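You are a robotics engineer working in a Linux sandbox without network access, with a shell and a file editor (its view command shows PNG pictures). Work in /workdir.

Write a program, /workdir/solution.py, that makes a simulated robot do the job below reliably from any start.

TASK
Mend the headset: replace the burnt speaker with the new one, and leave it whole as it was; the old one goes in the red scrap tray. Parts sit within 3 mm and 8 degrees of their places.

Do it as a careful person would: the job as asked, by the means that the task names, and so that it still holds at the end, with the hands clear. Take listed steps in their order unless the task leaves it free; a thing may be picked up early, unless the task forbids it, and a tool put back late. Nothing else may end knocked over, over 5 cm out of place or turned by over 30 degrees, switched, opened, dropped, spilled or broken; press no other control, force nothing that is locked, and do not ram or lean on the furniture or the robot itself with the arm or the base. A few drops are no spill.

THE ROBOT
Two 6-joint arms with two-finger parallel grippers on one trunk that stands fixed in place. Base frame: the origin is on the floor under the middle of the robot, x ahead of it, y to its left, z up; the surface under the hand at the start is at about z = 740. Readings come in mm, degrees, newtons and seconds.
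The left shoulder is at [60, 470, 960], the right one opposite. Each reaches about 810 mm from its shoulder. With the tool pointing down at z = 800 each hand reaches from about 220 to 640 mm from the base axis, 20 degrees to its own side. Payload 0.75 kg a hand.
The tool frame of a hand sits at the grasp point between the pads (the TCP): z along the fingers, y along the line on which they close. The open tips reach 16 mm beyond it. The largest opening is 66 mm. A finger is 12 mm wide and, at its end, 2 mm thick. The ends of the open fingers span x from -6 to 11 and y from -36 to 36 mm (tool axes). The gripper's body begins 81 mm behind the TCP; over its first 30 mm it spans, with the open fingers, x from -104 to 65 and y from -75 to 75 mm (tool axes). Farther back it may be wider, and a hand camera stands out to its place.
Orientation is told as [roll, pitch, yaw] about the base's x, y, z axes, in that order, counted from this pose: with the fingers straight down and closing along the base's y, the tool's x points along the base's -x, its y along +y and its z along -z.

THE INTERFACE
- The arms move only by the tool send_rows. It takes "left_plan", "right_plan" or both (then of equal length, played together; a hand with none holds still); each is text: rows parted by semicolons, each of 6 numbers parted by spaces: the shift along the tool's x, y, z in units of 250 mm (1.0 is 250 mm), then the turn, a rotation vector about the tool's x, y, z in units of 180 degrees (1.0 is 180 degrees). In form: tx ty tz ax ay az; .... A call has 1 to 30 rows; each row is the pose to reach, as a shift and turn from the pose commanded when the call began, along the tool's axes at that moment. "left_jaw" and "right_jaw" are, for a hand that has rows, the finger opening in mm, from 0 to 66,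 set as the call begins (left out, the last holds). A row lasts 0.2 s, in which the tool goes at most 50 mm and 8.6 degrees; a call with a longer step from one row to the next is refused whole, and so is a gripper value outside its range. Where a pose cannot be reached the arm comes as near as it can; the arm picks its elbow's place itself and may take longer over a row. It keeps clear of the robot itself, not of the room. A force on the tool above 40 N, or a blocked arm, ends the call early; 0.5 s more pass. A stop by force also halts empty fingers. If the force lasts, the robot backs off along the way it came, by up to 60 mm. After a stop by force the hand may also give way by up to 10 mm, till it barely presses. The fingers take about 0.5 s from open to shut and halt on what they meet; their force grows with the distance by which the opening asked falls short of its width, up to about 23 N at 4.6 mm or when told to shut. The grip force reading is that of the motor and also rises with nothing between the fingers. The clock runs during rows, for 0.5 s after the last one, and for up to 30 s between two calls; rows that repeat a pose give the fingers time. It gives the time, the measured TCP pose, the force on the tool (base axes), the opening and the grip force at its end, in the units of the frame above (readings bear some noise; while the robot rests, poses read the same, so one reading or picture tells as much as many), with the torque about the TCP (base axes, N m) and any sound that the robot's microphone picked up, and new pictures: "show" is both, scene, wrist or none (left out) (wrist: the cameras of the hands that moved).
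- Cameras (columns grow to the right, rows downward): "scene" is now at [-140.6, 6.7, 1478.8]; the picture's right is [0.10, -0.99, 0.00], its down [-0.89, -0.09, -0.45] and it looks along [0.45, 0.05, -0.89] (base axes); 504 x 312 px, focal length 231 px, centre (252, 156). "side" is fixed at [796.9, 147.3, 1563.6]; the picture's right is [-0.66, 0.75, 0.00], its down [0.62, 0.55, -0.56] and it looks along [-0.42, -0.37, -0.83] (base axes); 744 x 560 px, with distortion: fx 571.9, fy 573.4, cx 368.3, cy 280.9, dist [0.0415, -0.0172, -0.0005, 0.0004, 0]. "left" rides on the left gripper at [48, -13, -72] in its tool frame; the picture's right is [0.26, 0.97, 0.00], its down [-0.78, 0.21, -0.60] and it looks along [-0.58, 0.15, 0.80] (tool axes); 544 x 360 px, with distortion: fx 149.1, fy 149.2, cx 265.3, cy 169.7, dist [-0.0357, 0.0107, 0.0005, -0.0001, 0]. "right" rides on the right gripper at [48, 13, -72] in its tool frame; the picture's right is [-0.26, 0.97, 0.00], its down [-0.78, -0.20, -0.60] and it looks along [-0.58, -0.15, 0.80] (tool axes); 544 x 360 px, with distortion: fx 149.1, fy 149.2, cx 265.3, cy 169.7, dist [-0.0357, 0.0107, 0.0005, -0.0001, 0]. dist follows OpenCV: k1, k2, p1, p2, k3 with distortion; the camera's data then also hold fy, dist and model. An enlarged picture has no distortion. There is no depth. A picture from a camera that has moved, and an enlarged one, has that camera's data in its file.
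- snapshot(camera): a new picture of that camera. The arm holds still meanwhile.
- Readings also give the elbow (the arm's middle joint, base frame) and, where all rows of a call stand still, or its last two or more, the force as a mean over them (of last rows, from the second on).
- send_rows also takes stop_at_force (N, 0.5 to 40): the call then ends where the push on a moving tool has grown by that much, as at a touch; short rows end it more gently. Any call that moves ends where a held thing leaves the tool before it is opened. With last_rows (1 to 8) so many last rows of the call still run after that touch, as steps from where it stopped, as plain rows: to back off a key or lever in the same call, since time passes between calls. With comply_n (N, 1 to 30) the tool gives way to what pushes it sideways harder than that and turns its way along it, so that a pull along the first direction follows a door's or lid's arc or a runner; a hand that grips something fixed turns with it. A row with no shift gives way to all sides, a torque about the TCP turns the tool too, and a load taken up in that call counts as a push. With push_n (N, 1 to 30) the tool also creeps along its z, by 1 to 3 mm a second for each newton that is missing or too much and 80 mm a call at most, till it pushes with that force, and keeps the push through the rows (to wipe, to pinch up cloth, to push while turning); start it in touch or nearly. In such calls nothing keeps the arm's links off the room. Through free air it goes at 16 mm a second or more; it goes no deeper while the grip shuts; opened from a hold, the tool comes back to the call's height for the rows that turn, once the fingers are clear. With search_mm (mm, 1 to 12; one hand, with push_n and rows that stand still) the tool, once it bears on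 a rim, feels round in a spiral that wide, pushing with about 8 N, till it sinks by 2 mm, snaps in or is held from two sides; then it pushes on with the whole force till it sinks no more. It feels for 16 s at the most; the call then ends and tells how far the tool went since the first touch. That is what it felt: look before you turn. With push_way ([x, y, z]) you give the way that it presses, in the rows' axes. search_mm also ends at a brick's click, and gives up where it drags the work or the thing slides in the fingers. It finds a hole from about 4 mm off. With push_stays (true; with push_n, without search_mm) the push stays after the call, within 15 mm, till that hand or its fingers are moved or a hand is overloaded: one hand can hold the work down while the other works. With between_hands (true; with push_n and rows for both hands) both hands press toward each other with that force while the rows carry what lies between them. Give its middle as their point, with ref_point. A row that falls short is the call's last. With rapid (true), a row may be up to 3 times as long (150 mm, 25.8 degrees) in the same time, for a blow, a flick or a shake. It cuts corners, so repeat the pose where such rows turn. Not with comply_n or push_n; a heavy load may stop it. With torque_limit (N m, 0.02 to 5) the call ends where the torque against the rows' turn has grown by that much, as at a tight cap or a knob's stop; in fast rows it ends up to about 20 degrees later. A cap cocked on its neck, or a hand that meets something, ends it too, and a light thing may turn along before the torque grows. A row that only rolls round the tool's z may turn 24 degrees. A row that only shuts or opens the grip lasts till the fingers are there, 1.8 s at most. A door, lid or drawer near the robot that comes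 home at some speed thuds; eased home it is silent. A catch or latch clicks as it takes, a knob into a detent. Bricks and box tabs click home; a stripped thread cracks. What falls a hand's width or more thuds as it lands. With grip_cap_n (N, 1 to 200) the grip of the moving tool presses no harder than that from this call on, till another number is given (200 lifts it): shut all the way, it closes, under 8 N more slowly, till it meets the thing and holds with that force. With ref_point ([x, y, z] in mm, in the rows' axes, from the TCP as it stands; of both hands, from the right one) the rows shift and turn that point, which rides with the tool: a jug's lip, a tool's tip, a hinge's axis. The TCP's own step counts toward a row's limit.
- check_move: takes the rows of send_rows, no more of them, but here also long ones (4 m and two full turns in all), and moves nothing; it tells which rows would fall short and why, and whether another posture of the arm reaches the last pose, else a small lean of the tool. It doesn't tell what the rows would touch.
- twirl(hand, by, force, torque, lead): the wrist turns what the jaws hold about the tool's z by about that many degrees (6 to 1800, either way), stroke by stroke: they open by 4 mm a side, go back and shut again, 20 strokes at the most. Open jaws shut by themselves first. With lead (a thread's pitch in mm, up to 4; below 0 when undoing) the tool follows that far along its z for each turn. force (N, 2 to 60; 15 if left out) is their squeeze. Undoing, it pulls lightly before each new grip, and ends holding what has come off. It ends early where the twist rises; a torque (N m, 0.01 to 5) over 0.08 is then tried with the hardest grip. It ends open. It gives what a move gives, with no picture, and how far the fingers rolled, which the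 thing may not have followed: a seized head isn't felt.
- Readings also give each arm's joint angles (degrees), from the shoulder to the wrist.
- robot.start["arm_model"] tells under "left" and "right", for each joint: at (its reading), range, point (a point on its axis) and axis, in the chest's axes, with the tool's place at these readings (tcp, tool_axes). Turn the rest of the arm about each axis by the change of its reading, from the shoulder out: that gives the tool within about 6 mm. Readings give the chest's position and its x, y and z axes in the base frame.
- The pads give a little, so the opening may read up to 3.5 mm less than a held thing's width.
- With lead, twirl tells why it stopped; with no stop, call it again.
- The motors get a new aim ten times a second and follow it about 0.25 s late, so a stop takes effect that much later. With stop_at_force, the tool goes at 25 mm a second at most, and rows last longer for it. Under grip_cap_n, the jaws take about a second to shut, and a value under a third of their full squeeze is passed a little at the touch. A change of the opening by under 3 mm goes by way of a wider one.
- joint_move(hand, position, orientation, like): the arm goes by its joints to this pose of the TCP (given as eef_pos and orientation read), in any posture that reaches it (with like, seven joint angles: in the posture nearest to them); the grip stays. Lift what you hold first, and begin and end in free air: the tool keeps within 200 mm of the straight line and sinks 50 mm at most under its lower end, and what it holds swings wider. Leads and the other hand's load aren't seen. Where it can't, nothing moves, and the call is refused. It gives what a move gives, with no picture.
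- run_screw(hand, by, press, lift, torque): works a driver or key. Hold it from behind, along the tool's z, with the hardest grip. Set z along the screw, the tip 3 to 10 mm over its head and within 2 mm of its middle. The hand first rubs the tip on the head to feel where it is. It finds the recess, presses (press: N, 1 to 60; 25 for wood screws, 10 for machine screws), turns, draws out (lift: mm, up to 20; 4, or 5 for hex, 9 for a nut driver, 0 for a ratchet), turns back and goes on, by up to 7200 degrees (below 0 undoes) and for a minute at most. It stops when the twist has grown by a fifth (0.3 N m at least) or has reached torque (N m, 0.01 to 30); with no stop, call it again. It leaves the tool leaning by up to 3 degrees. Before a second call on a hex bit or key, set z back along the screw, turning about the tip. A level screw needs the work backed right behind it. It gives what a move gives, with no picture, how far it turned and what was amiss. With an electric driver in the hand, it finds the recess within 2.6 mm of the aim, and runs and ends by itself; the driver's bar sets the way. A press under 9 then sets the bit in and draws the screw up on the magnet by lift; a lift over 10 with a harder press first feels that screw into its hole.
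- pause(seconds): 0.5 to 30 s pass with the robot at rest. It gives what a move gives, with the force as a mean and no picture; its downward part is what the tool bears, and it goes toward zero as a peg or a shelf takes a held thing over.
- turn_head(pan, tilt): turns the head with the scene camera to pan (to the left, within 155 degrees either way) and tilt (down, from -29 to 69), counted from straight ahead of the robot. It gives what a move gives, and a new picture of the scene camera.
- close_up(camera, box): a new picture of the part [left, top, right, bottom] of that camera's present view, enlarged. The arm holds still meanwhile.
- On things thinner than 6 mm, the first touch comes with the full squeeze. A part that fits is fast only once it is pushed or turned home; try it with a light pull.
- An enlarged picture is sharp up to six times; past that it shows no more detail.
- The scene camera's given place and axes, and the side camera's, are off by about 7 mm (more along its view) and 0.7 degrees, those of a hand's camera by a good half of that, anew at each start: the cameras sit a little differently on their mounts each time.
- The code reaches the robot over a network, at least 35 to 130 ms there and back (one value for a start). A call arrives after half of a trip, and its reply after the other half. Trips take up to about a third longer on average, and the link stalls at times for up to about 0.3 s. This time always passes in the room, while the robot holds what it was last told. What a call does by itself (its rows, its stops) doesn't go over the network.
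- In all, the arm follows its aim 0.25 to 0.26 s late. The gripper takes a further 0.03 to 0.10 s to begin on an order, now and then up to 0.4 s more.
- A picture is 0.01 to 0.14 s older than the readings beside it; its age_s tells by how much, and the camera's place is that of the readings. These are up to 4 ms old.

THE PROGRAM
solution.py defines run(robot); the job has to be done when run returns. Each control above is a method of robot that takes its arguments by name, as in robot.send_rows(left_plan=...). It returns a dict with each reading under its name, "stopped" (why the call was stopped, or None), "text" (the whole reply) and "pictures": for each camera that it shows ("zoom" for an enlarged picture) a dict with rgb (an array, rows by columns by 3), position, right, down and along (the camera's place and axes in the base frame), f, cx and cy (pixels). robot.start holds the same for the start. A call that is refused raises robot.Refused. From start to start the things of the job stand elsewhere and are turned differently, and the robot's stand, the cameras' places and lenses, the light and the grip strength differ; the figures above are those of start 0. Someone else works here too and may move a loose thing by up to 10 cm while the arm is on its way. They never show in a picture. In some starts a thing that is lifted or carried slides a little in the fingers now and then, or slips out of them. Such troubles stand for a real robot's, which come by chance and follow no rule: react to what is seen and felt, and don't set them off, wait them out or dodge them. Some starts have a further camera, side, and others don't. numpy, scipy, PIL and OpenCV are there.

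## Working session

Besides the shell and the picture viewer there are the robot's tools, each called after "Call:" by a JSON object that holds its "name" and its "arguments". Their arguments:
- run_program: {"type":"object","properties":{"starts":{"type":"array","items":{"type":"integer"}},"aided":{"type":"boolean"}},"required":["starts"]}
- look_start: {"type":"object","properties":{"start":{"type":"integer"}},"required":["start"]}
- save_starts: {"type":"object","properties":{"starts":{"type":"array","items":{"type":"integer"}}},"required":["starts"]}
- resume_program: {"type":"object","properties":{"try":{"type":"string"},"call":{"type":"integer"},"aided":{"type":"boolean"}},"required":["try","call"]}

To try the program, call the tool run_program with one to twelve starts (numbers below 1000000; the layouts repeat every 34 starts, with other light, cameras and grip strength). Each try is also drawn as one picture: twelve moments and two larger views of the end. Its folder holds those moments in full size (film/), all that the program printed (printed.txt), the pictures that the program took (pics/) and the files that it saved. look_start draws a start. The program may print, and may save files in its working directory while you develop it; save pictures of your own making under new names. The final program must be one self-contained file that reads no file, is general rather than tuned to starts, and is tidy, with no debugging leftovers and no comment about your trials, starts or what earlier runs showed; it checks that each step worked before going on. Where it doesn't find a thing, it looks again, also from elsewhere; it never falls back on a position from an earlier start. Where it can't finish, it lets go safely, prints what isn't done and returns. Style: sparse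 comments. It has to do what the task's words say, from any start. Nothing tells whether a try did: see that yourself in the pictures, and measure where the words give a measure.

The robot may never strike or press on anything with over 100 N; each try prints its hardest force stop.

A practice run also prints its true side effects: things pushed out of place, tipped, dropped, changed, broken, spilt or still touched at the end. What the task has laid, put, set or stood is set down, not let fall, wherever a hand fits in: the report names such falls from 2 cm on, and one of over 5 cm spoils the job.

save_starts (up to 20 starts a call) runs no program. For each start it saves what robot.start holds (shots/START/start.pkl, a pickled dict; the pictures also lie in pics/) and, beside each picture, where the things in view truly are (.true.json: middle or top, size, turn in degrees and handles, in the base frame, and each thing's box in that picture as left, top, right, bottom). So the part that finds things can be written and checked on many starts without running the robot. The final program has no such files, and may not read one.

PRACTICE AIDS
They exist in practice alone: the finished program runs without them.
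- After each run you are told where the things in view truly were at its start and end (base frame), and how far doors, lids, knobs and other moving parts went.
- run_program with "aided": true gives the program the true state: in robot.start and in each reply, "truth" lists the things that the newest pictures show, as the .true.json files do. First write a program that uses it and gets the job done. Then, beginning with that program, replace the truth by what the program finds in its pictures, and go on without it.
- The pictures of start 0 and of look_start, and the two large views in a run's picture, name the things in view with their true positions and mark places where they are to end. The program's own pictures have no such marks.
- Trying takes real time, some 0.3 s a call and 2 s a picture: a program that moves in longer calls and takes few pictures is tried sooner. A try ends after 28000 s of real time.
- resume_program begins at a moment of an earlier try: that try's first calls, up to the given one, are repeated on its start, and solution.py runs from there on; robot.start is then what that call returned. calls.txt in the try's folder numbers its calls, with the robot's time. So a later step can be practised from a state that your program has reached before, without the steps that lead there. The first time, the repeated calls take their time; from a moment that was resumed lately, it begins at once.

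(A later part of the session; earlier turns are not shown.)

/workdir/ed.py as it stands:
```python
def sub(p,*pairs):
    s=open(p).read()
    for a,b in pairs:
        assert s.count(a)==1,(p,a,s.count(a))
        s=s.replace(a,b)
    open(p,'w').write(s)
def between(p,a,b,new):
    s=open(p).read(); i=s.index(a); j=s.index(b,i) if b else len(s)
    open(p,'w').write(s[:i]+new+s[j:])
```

```bash
cd /workdir && cat devrun.py && cat stub.py && cat ev.py
```

```text
"""Instrumented run of src/* (logs to dev.txt, views to views.pkl)."""
from dev import *
import cv2,time,traceback,functools
STATE=dict(job=None,C=None,depth=0,n=0,t=0)
def truth(reply):
    if 'truth' in reply and STATE['C'] is not None:
        STATE['T']=[(t['name'],np.array(t['centre'])-STATE['C'],t.get('tilt'),t.get('yaw')) for t in reply['truth'] if 'centre' in t]
KEY={'ear pad':'ear pad','dust screen':'screen','pin':'pin','plate':'plate','gasket':'gasket','burnt speaker':'burnt','new speaker':'new speaker'}
def tstr(part):
    c=[t for t in STATE.get('T',()) if KEY[part.name] in t[0]]
    if not c: return ''
    t=min(c,key=lambda t:S.norm(t[1]-part.pose.p)); return ' TRUE %s t%s y%s'%(F(t[1],0),t[2],t[3])
def L(*a): log('%6.1f'%STATE['t']+' '*STATE['depth'],*a)
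class Robot:
    def __init__(s,r): s.r=r; s.Refused=r.Refused; s.start=r.start
    def __getattr__(s,n):
        f=getattr(s.r,n)
        def g(**k):
            STATE['n']+=1
            try: r=f(**k)
            except s.Refused as e: L('REFUSED',n,e); raise
            STATE['t']=r.get('time',STATE['t'])
            if n in('snapshot','close_up','turn_head'): truth(r)
            extra=' | '.join(l for l in r['text'].split('\n') if l.startswith('heard'))
            if r.get('stopped') or extra: L('!!',r.get('stopped') or '',extra)
            return r
        return g
def store(tag,view,h=None):
    v=S.copy.copy(view); v.rgb=cv2.imencode('.jpg',np.round(v.rgb/v.gain).clip(0,255).astype(np.uint8),[1,95,cv2.IMWRITE_JPEG_SAMPLING_FACTOR,cv2.IMWRITE_JPEG_SAMPLING_FACTOR_444])[1]
    v.free=np.packbits(v.free>.5,axis=1); v.packed=True; v.blurred={}
    d=dict(tag=tag,view=v,truth=STATE.get('T'),fits=[],time=STATE['t'])
    if h is not None: d.update(pose=h.pose(),q=h.q.copy(),gap=h.gap,side=h.side,error=h.error.copy(),mount=h.mount)
    flush(); STATE['pending']=d; STATE['k']=STATE.get('k',-1)+1; STATE['view']=view
def flush():
    d=STATE.pop('pending',None)
    if d:
        with open('views.pkl','ab') as f: pickle.dump(d,f)
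def wrapm(cls,name,after=None,before=None):
    f=getattr(cls,name)
    @functools.wraps(f)
    def g(self,*a,**k):
        if before: before(self,*a,**k); STATE['depth']+=1
        try: r=f(self,*a,**k)
        except Exception as e:
            if before: L('raised',type(e).__name__,e)
            raise
        finally:
            if before: STATE['depth']-=1
        if after: after(self,r,*a,**k)
        return r
    setattr(cls,name,g)
def shape_name(sh):
    for n in('PAD','PAD_ON_CUP','SCREEN','GASKET','SPEAKER','PIN','HELD_PIN','PLATE','CUP','CRADLE','RACK_TOP'):
        full=getattr(S,n)
        for i,pc in enumerate(full):
            if pc is sh[0]: return n+('' if len(sh)==len(full) else '[%d:%d]'%(i,i+len(sh)))
    return 'RACK_TOP'
def instrument():
    H,J=S.Hand,S.Job
    wrapm(H,'go',lambda h,r,p,R,force=None,straight=False:L(h.side[0],'go',F(p),'miss',F(r),'' if force is None else 'f%.1f'%force,'F%s'%F(h.reply[h.side+'_contact_force'],0) if force else ''))
    dr=H.drive; go=H.go
    def drive(h,c):
        q0,c0,t0=h.q.copy(),h.command.copy(),STATE['t']; dr(h,c)
        with open('moves.pkl','ab') as f: pickle.dump(dict(side=h.side,q0=q0,c0=c0,c=c,q=h.q.copy(),t0=t0,t=STATE['t'],go=STATE.get('go'),sag=h.sag,J=h.chain(h.q)[2],F=h.reply[h.side+'_contact_force'],gap=h.gap),f)
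    def go2(h,p,R,force=None,straight=False):
        STATE['go']=(h.solve(p,R),force,straight); return go(h,p,R,force,straight)
    H.drive=drive; H.go=go2
    gl=H.glide
    def glide(h,step,loaded=False):
        p=h.pose(h.landed).p; STATE['go']=(h.q,'glide',0); gl(h,step,loaded); L(h.side[0],'glide',F(step),'miss',F(h.pose().p-p-step),'at',F(h.pose().p),'LOADED' if loaded else '')
    H.glide=glide
    wrapm(J,'hole_filled',lambda j,r,*a:L('hole filled',r))
    wrapm(H,'grip',lambda h,r,gap,*a:L('grip',gap,'->',h.gap))
    wrapm(H,'calibrate',lambda h,r:L('calib',r,F(h.mount[0])))
    def lk(h,v): store('look',v,h); L('look #%d'%STATE['k'],'%.2f'%h.agree,'jump',F(h.pose().p-STATE['p0']))
    f=H.look
    def look(h,*a): STATE['p0']=h.pose().p; v=f(h,*a); lk(h,v); return v
    H.look=look
    wrapm(H,'zoom',lambda h,v,P:(store('zoom',v,h),L('zoom #%d'%STATE['k'],'call',STATE['n'])))
    wrapm(J,'head_zoom',lambda j,v,P:(store('head',v),L('headzoom #%d'%STATE['k'])))
    fit=S.fit; search=S.search
    def fit2(shape,view,pose,doubt,front=(),**k):
        r=fit(shape,view,pose,doubt,front,**k)
        if not STATE.get('quiet'):
            v=STATE['view']; T=S.compose(S.Pose(v.p,v.R),S.inverse(S.Pose(view.p,view.R))); P=S.compose(T,r[0])
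            L('  fit',shape_name(shape),PS(P),'d',F(r[0].p-pose.p),'q%.2f'%r[1])
            if 'pending' in STATE: STATE['pending']['fits'].append((shape_name(shape),P,r[1],S.compose(T,pose)))
        return r
    def search2(*a):
        STATE['quiet']=1; r=search(*a); STATE['quiet']=0; L('  search',' '.join('%s%.2f'%(F(p.p,0),q) for p,q in sorted(r,key=lambda r:-r[1])[:4])); return r
    S.fit=fit2; S.search=search2
    ft=S.find_tray
    def ft2(*a):
        r=ft(*a); L('  tray',r[0] is not None and F(r[0]),'%.2f'%r[1],[F(t[1],0) for t in STATE.get('T',()) if 'tray' in t[0]]); return r
    S.find_tray=ft2
    def planned(j,g,part,goal):
        if g.hand:
            p,R=S.compose(part.pose,S.inverse(g.held)); L('plan',g.hand.side,'cost %.1f yaw %.0f lean %.0f turn %.0f'%(g.cost,S.bearing(-R[:,0]),np.degrees(np.arcsin(-R[2,0])),g.turn),'off',F(p-part.pose.p),'goal',F(goal.p))
    wrapm(J,'plan',planned)
    wrapm(J,'ease',lambda j,r,*a:r and L('EASED'))
    for n in('pick','locate','press'): wrapm(J,n,before=lambda j,*a,n=n:L(n.upper(),[x.name for x in a if isinstance(x,S.Part)]))
    wrapm(J,'let_go',before=lambda j:L('LET GO'))
    wrapm(J,'carry',before=lambda j,p,*a:L('=== CARRY',p.name,'call',STATE['n']))
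    for n in('set_down','insert','close_in','inspect','clear_cup'): wrapm(J,n,before=lambda j,*a,n=n:L(n.upper()))
    wrapm(J,'work',lambda j,r,*a:L('work ->',r),lambda j,h,pose,way,lim:L('work',way,lim))
    wrapm(J,'lower',lambda j,r,*a:L('lowered, short %.1f'%r))
    wrapm(J,'measure',lambda j,r,h,p,*a:L('measure',r,PS(p.pose)+tstr(p)))
    wrapm(J,'see_held',lambda j,r,h,v:L('held',F(j.held.p),PS(j.holding.pose)+tstr(j.holding)))
    wrapm(J,'seated',lambda j,r,h,p,*a:L('SEATED',r,PS(p.pose)+tstr(p),'cup',PS(j.cup),'perch',F(j.perch)))
def main(robot,body=None):
    for t in robot.start.get('truth',()):
        if t['name']=='black ear pad' and STATE['C'] is None: STATE['C']=np.array(t['centre'])*[1,1,0]
    instrument(); t0=time.time()
    try: (body or S.run)(Robot(robot))
    except Exception: log(traceback.format_exc()); print(traceback.format_exc()[-600:])
    flush(); log('END real %.0f s, calls %d'%(time.time()-t0,STATE['n']))
import sys; sys.path.insert(0,'/workdir')
import devrun
def run(robot): devrun.main(robot)
"""ev.py RUN [starts]: compact events"""
import sys,glob,re
for d in sorted(glob.glob('/workdir/runs/%s_*'%sys.argv[1]),key=lambda d:int(d.split('start')[1])):
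    if sys.argv[2:] and d.split('start')[1] not in sys.argv[2:]: continue
    out=[];cur=None;pops=0
    for n,l in enumerate(open(d+'/dev.txt'),1):
        if 'CARRY' in l: cur=[re.sub('ear |dust |speaker','',l.split('CARRY')[1].split('call')[0]).strip()+'@%d'%n]; out.append(cur); k=0; continue
        if cur is None: continue
        e=None
        if 'heard' in l:
            e=','.join(re.findall(r'heard: (\w+)',l))
            if e in('pop','snap'): e=None; cur[0]+='*'
        if 'left the tool' in l or 'held thing' in l: e='SLIP'
        elif 'passed its limit' in l: e='FORCE'
        elif '!!' in l and 'heard' not in l: e='stop'
        elif 'raised' in l and not cur[-1].startswith(l.split()[2][:4]): e=l.split()[2][:4]
        elif 'SEATED False' in l: e='unseated'
        elif 'PRESS' in l: e='press'
        elif 'LOCATE' in l: e='locate'
        elif 'REFUSED' in l: e='refused'
        elif 'FEEL' in l: e='blk'
        elif 'EASED' in l: e='eased'
        elif 'work -> False' in l: e='nogive'
        if e: cur.append('%s:%d'%(e,n))
    print('##',d.split('_')[-1],' '.join(c[0] + ('('+' '.join(c[1:9])+(' ..' if len(c)>9 else '')+')' if len(c)>1 else '') for c in out if len(c)>1 or (c[0].startswith(('pin','pad','screen')) and '*' not in c[0])))
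```

```bash
cd /workdir && python3 - <<'E'
from ed import *
sub('ev.py',("        elif 'FEEL' in l: e='blk'\n","        elif 'INSERT' in l: k=0\n        elif 'PICK' in l: k=-99\n        elif 'CLOSE_IN' in l:\n            k+=1\n            if k>1: e='again'\n        elif 'INSPECT' in l: e='inspect'\n"),
("        elif 'PRESS' in l: e='press'\n","        elif 'PRESS' in l: e='press'; k=-99\n"))
E
cp stub.py solution.py; cp -r src bak/src_046run; cat dev.py | head -30; nproc
```

```text
"""dev helpers: exec the src parts into one namespace, log pictures, checkpoint."""
import glob,pickle,sys,types,os
import numpy as np
np.set_printoptions(precision=2,suppress=True,linewidth=220)
S=types.ModuleType('S'); sys.modules['S']=S
for f in sorted(glob.glob('/workdir/src/*.py')): exec(compile(open(f).read(),f,'exec'),S.__dict__)
def log(*a):
    with open('dev.txt','a') as f: print(*a,file=f)
def F(v,n=1): return '['+' '.join('%.*f'%(n,a) for a in v)+']'
def st(h,tag=''):
    p,R=h.pose(); r=h.reply
    extra=' | '.join(l for l in r['text'].split('\n') if not l.startswith(('left','right','time','chest','head')))
    log(f"{r['time']:.1f}",h.side[0],tag,F(p),'off',F(h.q-h.command),'F',F(r[h.side+'_contact_force'],0),'gap',h.gap,r['stopped'] or '',extra)
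def keep(tag,view,h=None,**kw):
    v=S.copy.copy(view); v.rgb=np.round(v.rgb/v.gain).astype(np.uint8); v.free=np.packbits(v.free>.5,axis=1); v.packed=True; v.blurred={}
    d=dict(tag=tag,view=v,**kw)
    if h is not None: d.update(pose=h.pose(),q=h.q.copy(),gap=h.gap,side=h.side,error=h.error.copy(),mount=h.mount,time=h.reply['time'])
    with open('views.pkl','ab') as f: pickle.dump(d,f)
    return view
def views(run,want=None):
    out=[]
    if not run.startswith('runs'): run=sorted(glob.glob('/workdir/runs/%s*'%run),key=len)[0]
    with open(run+'/views.pkl','rb') as f:
        k=-1
        while True:
            try: d=pickle.load(f)
            except EOFError: return out
            k+=1; d['k']=k
            if want and not want(d): continue
            v=d['view']
2
```

Call:
{"name": "run_program", "arguments": {"starts": [3,8,11,17,18,24,27,2,12,16,20,31], "aided": true}}

```text
start 3: the program ran to its end; ended at 840 s after 955 calls; force stops 0; side effects: none; picture: runs/046_start3/film.png
truly, at the start (base frame, mm): new speaker middle [321.0, -276.0, 758.0], turned 31.0 degrees; red dust screen middle [373.0, 20.0, 777.0], turned -90.0 degrees; black ear pad middle [373.0, 20.0, 780.0], turned -90.0 degrees; scrap top [437.0, -238.0, 755.0], turned -90.0 degrees; blue project board middle [402.0, 2.0, 765.0], turned -90.0 degrees; black headset middle [432.0, -49.0, 772.0], turned -90.0 degrees; red scrap tray middle [437.0, -238.0, 760.0], turned -90.0 degrees; headset leaflet middle [697.0, -75.0, 873.0], turned -87.0 degrees
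truly, at the end (base frame, mm): new speaker middle [374.0, 22.0, 770.0], turned 0.0 degrees; blue speaker plate middle [374.0, 21.0, 775.0], turned -91.0 degrees; white pin middle [397.0, -2.0, 771.0], turned -77.0 degrees; white pin middle [398.0, 44.0, 772.0], turned -111.0 degrees; white pin middle [350.0, -2.0, 771.0], turned -98.0 degrees; red dust screen middle [374.0, 21.0, 779.0], turned -89.0 degrees; black ear pad middle [374.0, 21.0, 782.0], turned -92.0 degrees; burnt speaker middle [436.0, -239.0, 762.0], turned -88.0 degrees; scrap top [437.0, -238.0, 755.0], turned -90.0 degrees; red scrap tray middle [437.0, -238.0, 760.0], turned -90.0 degrees; blue t-shirt middle [569.0, 464.0, 773.0]; green t-shirt middle [569.0, -472.0, 773.0]; cream basket middle [582.0, 470.0, 770.0], turned -90.0 degrees; yellow basket middle [582.0, -466.0, 770.0], turned -90.0 degrees; black headset middle [432.0, -49.0, 774.0], turned -91.0 degrees

start 8: the program ran to its end; ended at 1032 s after 1095 calls; force stops 0; side effects: none; picture: runs/046_start8/film.png
truly, at the start (base frame, mm): new speaker middle [289.0, -124.0, 758.0], turned 32.0 degrees; red dust screen middle [373.0, -30.0, 777.0], turned -90.0 degrees; black ear pad middle [373.0, -30.0, 780.0], turned -90.0 degrees; scrap top [437.0, -288.0, 755.0], turned -90.0 degrees; blue project board middle [402.0, -48.0, 765.0], turned -90.0 degrees; black headset middle [432.0, -99.0, 772.0], turned -90.0 degrees; red scrap tray middle [437.0, -288.0, 760.0], turned -90.0 degrees; headset leaflet middle [683.0, 35.0, 873.0], turned -94.0 degrees
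truly, at the end (base frame, mm): new speaker middle [374.0, -28.0, 770.0], turned 32.0 degrees; blue speaker plate middle [374.0, -28.0, 775.0], turned -91.0 degrees; white pin middle [397.0, -52.0, 772.0], turned -80.0 degrees; white pin middle [398.0, -5.0, 772.0], turned -85.0 degrees; white pin middle [352.0, -4.0, 771.0], turned -84.0 degrees; red dust screen middle [374.0, -28.0, 779.0], turned -94.0 degrees; black ear pad middle [374.0, -28.0, 782.0], turned -92.0 degrees; burnt speaker middle [441.0, -289.0, 762.0], turned -90.0 degrees; scrap top [437.0, -288.0, 755.0], turned -90.0 degrees; red scrap tray middle [437.0, -288.0, 760.0], turned -90.0 degrees; blue t-shirt middle [569.0, 414.0, 773.0]; green t-shirt middle [569.0, -522.0, 773.0]; yellow basket middle [582.0, -516.0, 770.0], turned -90.0 degrees; cream basket middle [582.0, 420.0, 770.0], turned -90.0 degrees; black headset middle [432.0, -99.0, 774.0], turned -91.0 degrees; blue project board middle [402.0, -48.0, 765.0], turned -90.0 degrees

start 11: the program ran to its end; ended at 1124 s after 1211 calls; force stops 0; side effects: none; picture: runs/046_start11/film.png
truly, at the start (base frame, mm): new speaker middle [321.0, -246.0, 758.0], turned -162.0 degrees; red dust screen middle [423.0, -30.0, 777.0], turned -90.0 degrees; black ear pad middle [423.0, -30.0, 780.0], turned -90.0 degrees; scrap top [389.0, -359.0, 753.0], turned -14.0 degrees; red scrap tray middle [389.0, -360.0, 758.0], turned -14.0 degrees; green t-shirt middle [619.0, -522.0, 773.0]; blue project board middle [452.0, -48.0, 765.0], turned -90.0 degrees; yellow basket middle [632.0, -516.0, 770.0], turned -90.0 degrees; black headset middle [482.0, -99.0, 772.0], turned -90.0 degrees
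truly, at the end (base frame, mm): new speaker middle [424.0, -29.0, 770.0], turned -171.0 degrees; blue speaker plate middle [424.0, -29.0, 775.0], turned -91.0 degrees; white pin middle [448.0, -6.0, 772.0], turned -81.0 degrees; white pin middle [401.0, -5.0, 772.0], turned -75.0 degrees; red dust screen middle [424.0, -29.0, 779.0], turned -94.0 degrees; black ear pad middle [424.0, -29.0, 782.0], turned -87.0 degrees; burnt speaker middle [394.0, -362.0, 760.0], turned -86.0 degrees; scrap top [387.0, -364.0, 752.0], turned -12.0 degrees; red scrap tray middle [387.0, -365.0, 757.0], turned -12.0 degrees; blue t-shirt middle [619.0, 414.0, 773.0]; green t-shirt middle [619.0, -522.0, 773.0]; cream basket middle [632.0, 420.0, 770.0], turned -90.0 degrees; black headset middle [482.0, -99.0, 774.0], turned -91.0 degrees; yellow basket middle [632.0, -516.0, 770.0], turned -90.0 degrees

start 17: the program ran to its end; ended at 614 s after 699 calls; force stops 0; side effects: none; picture: runs/046_start17/film.png
truly, at the start (base frame, mm): new speaker middle [307.0, -344.0, 758.0], turned -40.0 degrees; red dust screen middle [373.0, -30.0, 777.0], turned -90.0 degrees; black ear pad middle [373.0, -30.0, 780.0], turned -90.0 degrees; scrap top [437.0, -288.0, 755.0], turned -90.0 degrees; blue project board middle [402.0, -48.0, 765.0], turned -90.0 degrees; black headset middle [432.0, -99.0, 772.0], turned -90.0 degrees; red scrap tray middle [437.0, -288.0, 760.0], turned -90.0 degrees; headset leaflet middle [742.0, -62.0, 873.0], turned -95.0 degrees
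truly, at the end (base frame, mm): new speaker middle [307.0, -344.0, 758.0], turned -40.0 degrees; blue speaker plate middle [375.0, -28.0, 775.0], turned -92.0 degrees; white pin middle [387.0, 46.0, 755.0], turned -143.0 degrees; white pin middle [507.0, 106.0, 762.0], turned -39.0 degrees; white pin middle [507.0, 147.0, 762.0], turned -85.0 degrees; white pin middle [507.0, 26.0, 762.0], turned -71.0 degrees; red dust screen middle [453.0, -95.0, 755.0], turned -90.0 degrees; black ear pad middle [311.0, 73.0, 764.0], turned -91.0 degrees; scrap top [437.0, -288.0, 755.0], turned -90.0 degrees; red scrap tray middle [437.0, -288.0, 760.0], turned -90.0 degrees; blue t-shirt middle [569.0, 414.0, 773.0]; green t-shirt middle [569.0, -522.0, 773.0]; cream basket middle [582.0, 420.0, 770.0], turned -90.0 degrees; yellow basket middle [582.0, -516.0, 770.0], turned -90.0 degrees; black headset middle [432.0, -99.0, 773.0], turned -91.0 degrees; blue project board middle [402.0, -48.0, 765.0], turned -90.0 degrees
Stopped: the pin does not go into the rack. Not done: pull the pins; take off the plate; take off the gasket; put the burnt speaker in the tray; fit the new speaker; fit the gasket; fit the plate; fit the pin; fit the pin; fit the pin; fit the pin; fit the dust screen; fit the ear pad.

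start 18: the program ran to its end; ended at 275 s after 265 calls; force stops 0; side effects: none; picture: runs/046_start18/film.png
truly, at the start (base frame, mm): new speaker middle [310.0, -264.0, 758.0], turned 178.0 degrees; blue speaker plate middle [323.0, 20.0, 773.0], turned -90.0 degrees; red dust screen middle [323.0, 20.0, 777.0], turned -90.0 degrees; black ear pad middle [323.0, 20.0, 780.0], turned -90.0 degrees; scrap top [387.0, -238.0, 755.0], turned -90.0 degrees; blue project board middle [352.0, 2.0, 765.0], turned -90.0 degrees; black headset middle [382.0, -49.0, 772.0], turned -90.0 degrees; red scrap tray middle [387.0, -238.0, 760.0], turned -90.0 degrees; headset leaflet middle [684.0, -1.0, 873.0], turned -101.0 degrees
truly, at the end (base frame, mm): new speaker middle [310.0, -264.0, 758.0], turned 178.0 degrees; orange gasket middle [323.0, 20.0, 776.0], turned -90.0 degrees; blue speaker plate middle [322.0, 20.0, 775.0], turned -90.0 degrees; white pin middle [346.0, -3.0, 771.0], turned -90.0 degrees; white pin middle [353.0, 37.0, 776.0], turned -133.0 degrees; white pin middle [300.0, 44.0, 772.0], turned -90.0 degrees; white pin middle [299.0, -3.0, 771.0], turned -90.0 degrees; red dust screen middle [362.0, 122.0, 755.0], turned -89.0 degrees; black ear pad middle [263.0, 120.0, 764.0], turned -90.0 degrees; burnt speaker middle [323.0, 20.0, 770.0], turned -90.0 degrees; scrap top [387.0, -238.0, 755.0], turned -90.0 degrees; green t-shirt middle [520.0, -472.0, 773.0]; blue t-shirt middle [519.0, 464.0, 773.0]; red scrap tray middle [387.0, -238.0, 760.0], turned -90.0 degrees; yellow basket middle [532.0, -466.0, 770.0], turned -90.0 degrees; cream basket middle [532.0, 470.0, 770.0], turned -90.0 degrees
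Stopped: the pin does not stay in the fingers or in its place. Not done: pull the pins; take off the plate; take off the gasket; put the burnt speaker in the tray; fit the new speaker; fit the gasket; fit the plate; fit the pin; fit the pin; fit the pin; fit the pin; fit the dust screen; fit the ear pad.

start 24: the program ran to its end; ended at 897 s after 956 calls; force stops 0; side effects: none; picture: runs/046_start24/film.png
truly, at the start (base frame, mm): new speaker middle [278.0, 53.0, 758.0], turned -19.0 degrees; red dust screen middle [373.0, 20.0, 777.0], turned -90.0 degrees; black ear pad middle [373.0, 20.0, 780.0], turned -90.0 degrees; scrap top [316.0, -304.0, 754.0], turned 82.0 degrees; black headset middle [432.0, -49.0, 772.0], turned -90.0 degrees; blue project board middle [402.0, 2.0, 765.0], turned -90.0 degrees; red scrap tray middle [316.0, -305.0, 759.0], turned 82.0 degrees; headset leaflet middle [687.0, -55.0, 873.0], turned -97.0 degrees
truly, at the end (base frame, mm): new speaker middle [374.0, 22.0, 770.0], turned -20.0 degrees; blue speaker plate middle [374.0, 21.0, 775.0], turned -91.0 degrees; white pin middle [397.0, -3.0, 771.0], turned -84.0 degrees; white pin middle [350.0, -2.0, 771.0], turned -94.0 degrees; red dust screen middle [374.0, 21.0, 779.0], turned -90.0 degrees; black ear pad middle [374.0, 21.0, 782.0], turned -98.0 degrees; burnt speaker middle [320.0, -306.0, 761.0], turned -81.0 degrees; scrap top [316.0, -307.0, 753.0], turned 83.0 degrees; red scrap tray middle [316.0, -308.0, 758.0], turned 83.0 degrees; blue t-shirt middle [569.0, 464.0, 773.0]; green t-shirt middle [569.0, -472.0, 773.0]; cream basket middle [582.0, 470.0, 770.0], turned -90.0 degrees; yellow basket middle [582.0, -466.0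, 770.0], turned -90.0 degrees; black headset middle [432.0, -49.0, 774.0], turned -91.0 degrees

start 27: the program ran to its end; ended at 955 s after 1058 calls; force stops 0; side effects: none; picture: runs/046_start27/film.png
truly, at the start (base frame, mm): new speaker middle [281.0, -236.0, 747.0], turned 175.0 degrees; red dust screen middle [423.0, 20.0, 777.0], turned -90.0 degrees; black ear pad middle [423.0, 20.0, 780.0], turned -90.0 degrees; scrap top [471.0, -250.0, 755.0], turned 21.0 degrees; blue project board middle [452.0, 2.0, 765.0], turned -90.0 degrees; black headset middle [482.0, -49.0, 772.0], turned -90.0 degrees; red scrap tray middle [471.0, -250.0, 760.0], turned 21.0 degrees; headset leaflet middle [750.0, -35.0, 873.0], turned -87.0 degrees
truly, at the end (base frame, mm): new speaker middle [424.0, 22.0, 770.0], turned -115.0 degrees; blue speaker plate middle [424.0, 21.0, 775.0], turned -91.0 degrees; white pin middle [447.0, -2.0, 772.0], turned -101.0 degrees; white pin middle [448.0, 44.0, 772.0], turned -104.0 degrees; red dust screen middle [424.0, 21.0, 779.0], turned -92.0 degrees; black ear pad middle [424.0, 22.0, 783.0], turned -93.0 degrees; burnt speaker middle [470.0, -248.0, 762.0], turned -90.0 degrees; scrap top [471.0, -250.0, 755.0], turned 21.0 degrees; red scrap tray middle [471.0, -250.0, 760.0], turned 21.0 degrees; green t-shirt middle [620.0, -472.0, 773.0]; blue t-shirt middle [619.0, 464.0, 773.0]; yellow basket middle [632.0, -466.0, 770.0], turned -90.0 degrees; cream basket middle [632.0, 470.0, 770.0], turned -90.0 degrees; black headset middle [482.0, -49.0, 774.0], turned -91.0 degrees

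start 2: the program ran to its end; ended at 811 s after 942 calls; force stops 0; side effects: none; picture: runs/046_start2/film.png
truly, at the start (base frame, mm): new speaker middle [324.0, -85.0, 758.0], turned -99.0 degrees; red dust screen middle [423.0, 20.0, 777.0], turned -90.0 degrees; black ear pad middle [423.0, 20.0, 780.0], turned -90.0 degrees; scrap top [312.0, -232.0, 755.0], turned -158.0 degrees; red scrap tray middle [312.0, -232.0, 760.0], turned -158.0 degrees; black headset middle [482.0, -49.0, 772.0], turned -90.0 degrees; blue project board middle [452.0, 2.0, 765.0], turned -90.0 degrees
truly, at the end (base frame, mm): new speaker middle [424.0, 21.0, 770.0], turned -99.0 degrees; blue speaker plate middle [424.0, 21.0, 775.0], turned -91.0 degrees; white pin middle [447.0, -2.0, 771.0], turned -77.0 degrees; white pin middle [448.0, 44.0, 771.0], turned -90.0 degrees; white pin middle [400.0, -2.0, 772.0], turned -98.0 degrees; red dust screen middle [424.0, 21.0, 779.0], turned -88.0 degrees; black ear pad middle [424.0, 21.0, 782.0], turned -92.0 degrees; burnt speaker middle [310.0, -230.0, 762.0], turned -61.0 degrees; scrap top [312.0, -232.0, 755.0], turned -158.0 degrees; red scrap tray middle [312.0, -232.0, 760.0], turned -158.0 degrees; blue t-shirt middle [619.0, 464.0, 773.0]; green t-shirt middle [619.0, -472.0, 773.0]; cream basket middle [632.0, 470.0, 770.0], turned -90.0 degrees; yellow basket middle [632.0, -466.0, 770.0], turned -90.0 degrees; black headset middle [482.0, -49.0, 773.0], turned -91.0 degrees

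start 12: the program ran to its end; ended at 950 s after 1039 calls; force stops 0; side effects: none; picture: runs/046_start12/film.png
truly, at the start (base frame, mm): new speaker middle [281.0, -114.0, 747.0], turned 9.0 degrees; red dust screen middle [423.0, 20.0, 777.0], turned -90.0 degrees; black ear pad middle [423.0, 20.0, 780.0], turned -90.0 degrees; scrap top [465.0, -235.0, 755.0], turned 160.0 degrees; red scrap tray middle [465.0, -235.0, 760.0], turned 160.0 degrees; black headset middle [482.0, -49.0, 772.0], turned -90.0 degrees; blue project board middle [452.0, 2.0, 765.0], turned -90.0 degrees
truly, at the end (base frame, mm): new speaker middle [424.0, 22.0, 770.0], turned 48.0 degrees; blue speaker plate middle [424.0, 22.0, 775.0], turned -91.0 degrees; white pin middle [447.0, -2.0, 772.0], turned -79.0 degrees; white pin middle [448.0, 45.0, 772.0], turned -91.0 degrees; white pin middle [402.0, 46.0, 772.0], turned -99.0 degrees; white pin middle [400.0, -1.0, 772.0], turned -102.0 degrees; red dust screen middle [424.0, 22.0, 779.0], turned -91.0 degrees; black ear pad middle [424.0, 22.0, 782.0], turned -93.0 degrees; burnt speaker middle [464.0, -235.0, 762.0], turned -92.0 degrees; scrap top [465.0, -235.0, 755.0], turned 160.0 degrees; red scrap tray middle [465.0, -235.0, 760.0], turned 160.0 degrees; green t-shirt middle [619.0, -472.0, 773.0]; blue t-shirt middle [619.0, 464.0, 773.0]; yellow basket middle [632.0, -466.0, 770.0], turned -90.0 degrees; cream basket middle [632.0, 470.0, 770.0], turned -90.0 degrees; black headset middle [482.0, -49.0, 774.0], turned -91.0 degrees

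start 16: the program ran to its end; ended at 1069 s after 1201 calls; force stops 0; side effects: none; picture: runs/046_start16/film.png
truly, at the start (base frame, mm): new speaker middle [339.0, -308.0, 752.0], turned -15.0 degrees; red dust screen middle [423.0, 20.0, 777.0], turned -90.0 degrees; black ear pad middle [423.0, 20.0, 780.0], turned -90.0 degrees; scrap top [469.0, -246.0, 755.0], turned 99.0 degrees; blue project board middle [452.0, 2.0, 765.0], turned -90.0 degrees; black headset middle [482.0, -49.0, 772.0], turned -90.0 degrees; red scrap tray middle [469.0, -246.0, 760.0], turned 99.0 degrees
truly, at the end (base frame, mm): new speaker middle [424.0, 22.0, 770.0], turned -40.0 degrees; blue speaker plate middle [423.0, 22.0, 775.0], turned -91.0 degrees; white pin middle [446.0, -2.0, 772.0], turned -104.0 degrees; red dust screen middle [423.0, 22.0, 779.0], turned -90.0 degrees; black ear pad middle [423.0, 22.0, 782.0], turned -93.0 degrees; burnt speaker middle [470.0, -244.0, 762.0], turned -92.0 degrees; scrap top [469.0, -245.0, 755.0], turned 99.0 degrees; red scrap tray middle [469.0, -245.0, 760.0], turned 99.0 degrees; green t-shirt middle [620.0, -472.0, 773.0]; blue t-shirt middle [619.0, 464.0, 773.0]; yellow basket middle [632.0, -466.0, 770.0], turned -90.0 degrees; cream basket middle [632.0, 470.0, 770.0], turned -90.0 degrees; black headset middle [481.0, -48.0, 774.0], turned -91.0 degrees

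start 20: the program ran to its end; ended at 698 s after 751 calls; force stops 0; side effects: none; picture: runs/046_start20/film.png
truly, at the start (base frame, mm): new speaker middle [353.0, -303.0, 758.0], turned 127.0 degrees; red dust screen middle [373.0, -30.0, 777.0], turned -90.0 degrees; black ear pad middle [373.0, -30.0, 780.0], turned -90.0 degrees; scrap top [437.0, -288.0, 755.0], turned -90.0 degrees; blue project board middle [402.0, -48.0, 765.0], turned -90.0 degrees; black headset middle [432.0, -99.0, 772.0], turned -90.0 degrees; red scrap tray middle [437.0, -288.0, 760.0], turned -90.0 degrees; green t-shirt middle [569.0, -522.0, 773.0]; headset leaflet middle [665.0, -56.0, 873.0], turned -89.0 degrees
truly, at the end (base frame, mm): new speaker middle [374.0, -29.0, 770.0], turned 126.0 degrees; orange gasket middle [374.0, -29.0, 775.0], turned -91.0 degrees; blue speaker plate middle [374.0, -29.0, 775.0], turned -91.0 degrees; white pin middle [507.0, 27.0, 762.0], turned -83.0 degrees; white pin middle [507.0, 67.0, 762.0], turned -38.0 degrees; white pin middle [508.0, 147.0, 762.0], turned -86.0 degrees; white pin middle [507.0, 107.0, 762.0], turned -39.0 degrees; red dust screen middle [453.0, -96.0, 755.0], turned -90.0 degrees; black ear pad middle [308.0, 69.0, 764.0], turned -91.0 degrees; burnt speaker middle [435.0, -291.0, 762.0], turned -90.0 degrees; scrap top [437.0, -288.0, 755.0], turned -90.0 degrees; red scrap tray middle [437.0, -288.0, 760.0], turned -90.0 degrees; blue t-shirt middle [569.0, 414.0, 773.0]; green t-shirt middle [569.0, -522.0, 773.0]; cream basket middle [582.0, 420.0, 770.0], turned -90.0 degrees; yellow basket middle [582.0, -516.0, 770.0], turned -90.0 degrees
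Stopped: the left arm cannot reach [ -61. -238.  776.]. Not done: fit the plate; fit the pin; fit the pin; fit the pin; fit the pin; fit the dust screen; fit the ear pad.

start 31: the program ran to its end; ended at 1006 s after 1049 calls; force stops 0; side effects: none; picture: runs/046_start31/film.png
truly, at the start (base frame, mm): new speaker middle [308.0, -225.0, 758.0], turned 162.0 degrees; red dust screen middle [423.0, 20.0, 777.0], turned -90.0 degrees; black ear pad middle [423.0, 20.0, 780.0], turned -90.0 degrees; scrap top [371.0, -321.0, 752.0], turned 68.0 degrees; blue project board middle [452.0, 2.0, 765.0], turned -90.0 degrees; black headset middle [482.0, -49.0, 772.0], turned -90.0 degrees; red scrap tray middle [371.0, -322.0, 757.0], turned 68.0 degrees
truly, at the end (base frame, mm): new speaker middle [424.0, 22.0, 770.0], turned 111.0 degrees; blue speaker plate middle [424.0, 21.0, 775.0], turned -91.0 degrees; white pin middle [447.0, -2.0, 771.0], turned -81.0 degrees; white pin middle [401.0, 45.0, 771.0], turned -96.0 degrees; white pin middle [400.0, -1.0, 771.0], turned -105.0 degrees; red dust screen middle [424.0, 21.0, 779.0], turned -92.0 degrees; black ear pad middle [424.0, 21.0, 782.0], turned -94.0 degrees; burnt speaker middle [374.0, -316.0, 760.0], turned -57.0 degrees; scrap top [370.0, -326.0, 751.0], turned 66.0 degrees; red scrap tray middle [370.0, -327.0, 756.0], turned 66.0 degrees; green t-shirt middle [620.0, -472.0, 773.0]; blue t-shirt middle [619.0, 464.0, 773.0]; yellow basket middle [632.0, -466.0, 770.0], turned -90.0 degrees; cream basket middle [632.0, 470.0, 770.0], turned -90.0 degrees; black headset middle [482.0, -49.0, 774.0], turned -91.0 degrees
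```

```bash
cd /workdir && python3 ev.py 046
```

```text
## start2 pin@348*(SLIP:394 Lost:396) pin@1162*(Lost:1195)
## start3 gasket@815(unseated:881)
## start8 pad@11*(nogive:54 Lost:56) pin@543*(nogive:590 Lost:592) pin@1109*(nogive:1189 again:1197) pin@1254*(Lost:1301) pad@1670*(press:1745)
## start11 pin@133*(nogive:202 Lost:204) pin@504*(nogive:561 Lost:563) plate@1017(again:1088 again:1128 inspect:1174) plate@1189(again:1272 again:1312 inspect:1370)
## start12 pin@467*(nogive:514 Lost:516 nogive:565 Lost:567) gasket@912(unseated:993)
## start16 pin@233*(eased:306) pin@477*(nogive:525 Lost:527) plate@988(again:1083 again:1125 inspect:1195 unseated:1207) plate@1284(again:1354 again:1382) pin@1422*(nogive:1502 press:1506)
## start17 pin@454*(nogive:502 Lost:504 nogive:552 Lost:554 nogive:605 Lost:607 again:703 again:742 ..)
## start18 pin@123*(SLIP:182 Lost:184 locate:188 Lost:243 locate:247 Lost:277 locate:280 Lost:309 ..)
## start20 pin@133*(nogive:196 Lost:198) pin@481*(nogive:529 Lost:531 nogive:580 Lost:582) plate@1054(again:1125 again:1177 Trou:1202)
## start24 screen@1326(nogive:1414 press:1418 nogive:1445)
## start27 pin@328*(nogive:375 Lost:377) pin@505*(nogive:551 Lost:553) pad@1628**(press:1712)
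## start31 screen@74 pin@458*(nogive:506 Lost:508) gasket@877(unseated:944) pin@1092*(nogive:1194 press:1198) pin@1349*(nogive:1449 press:1453)
```

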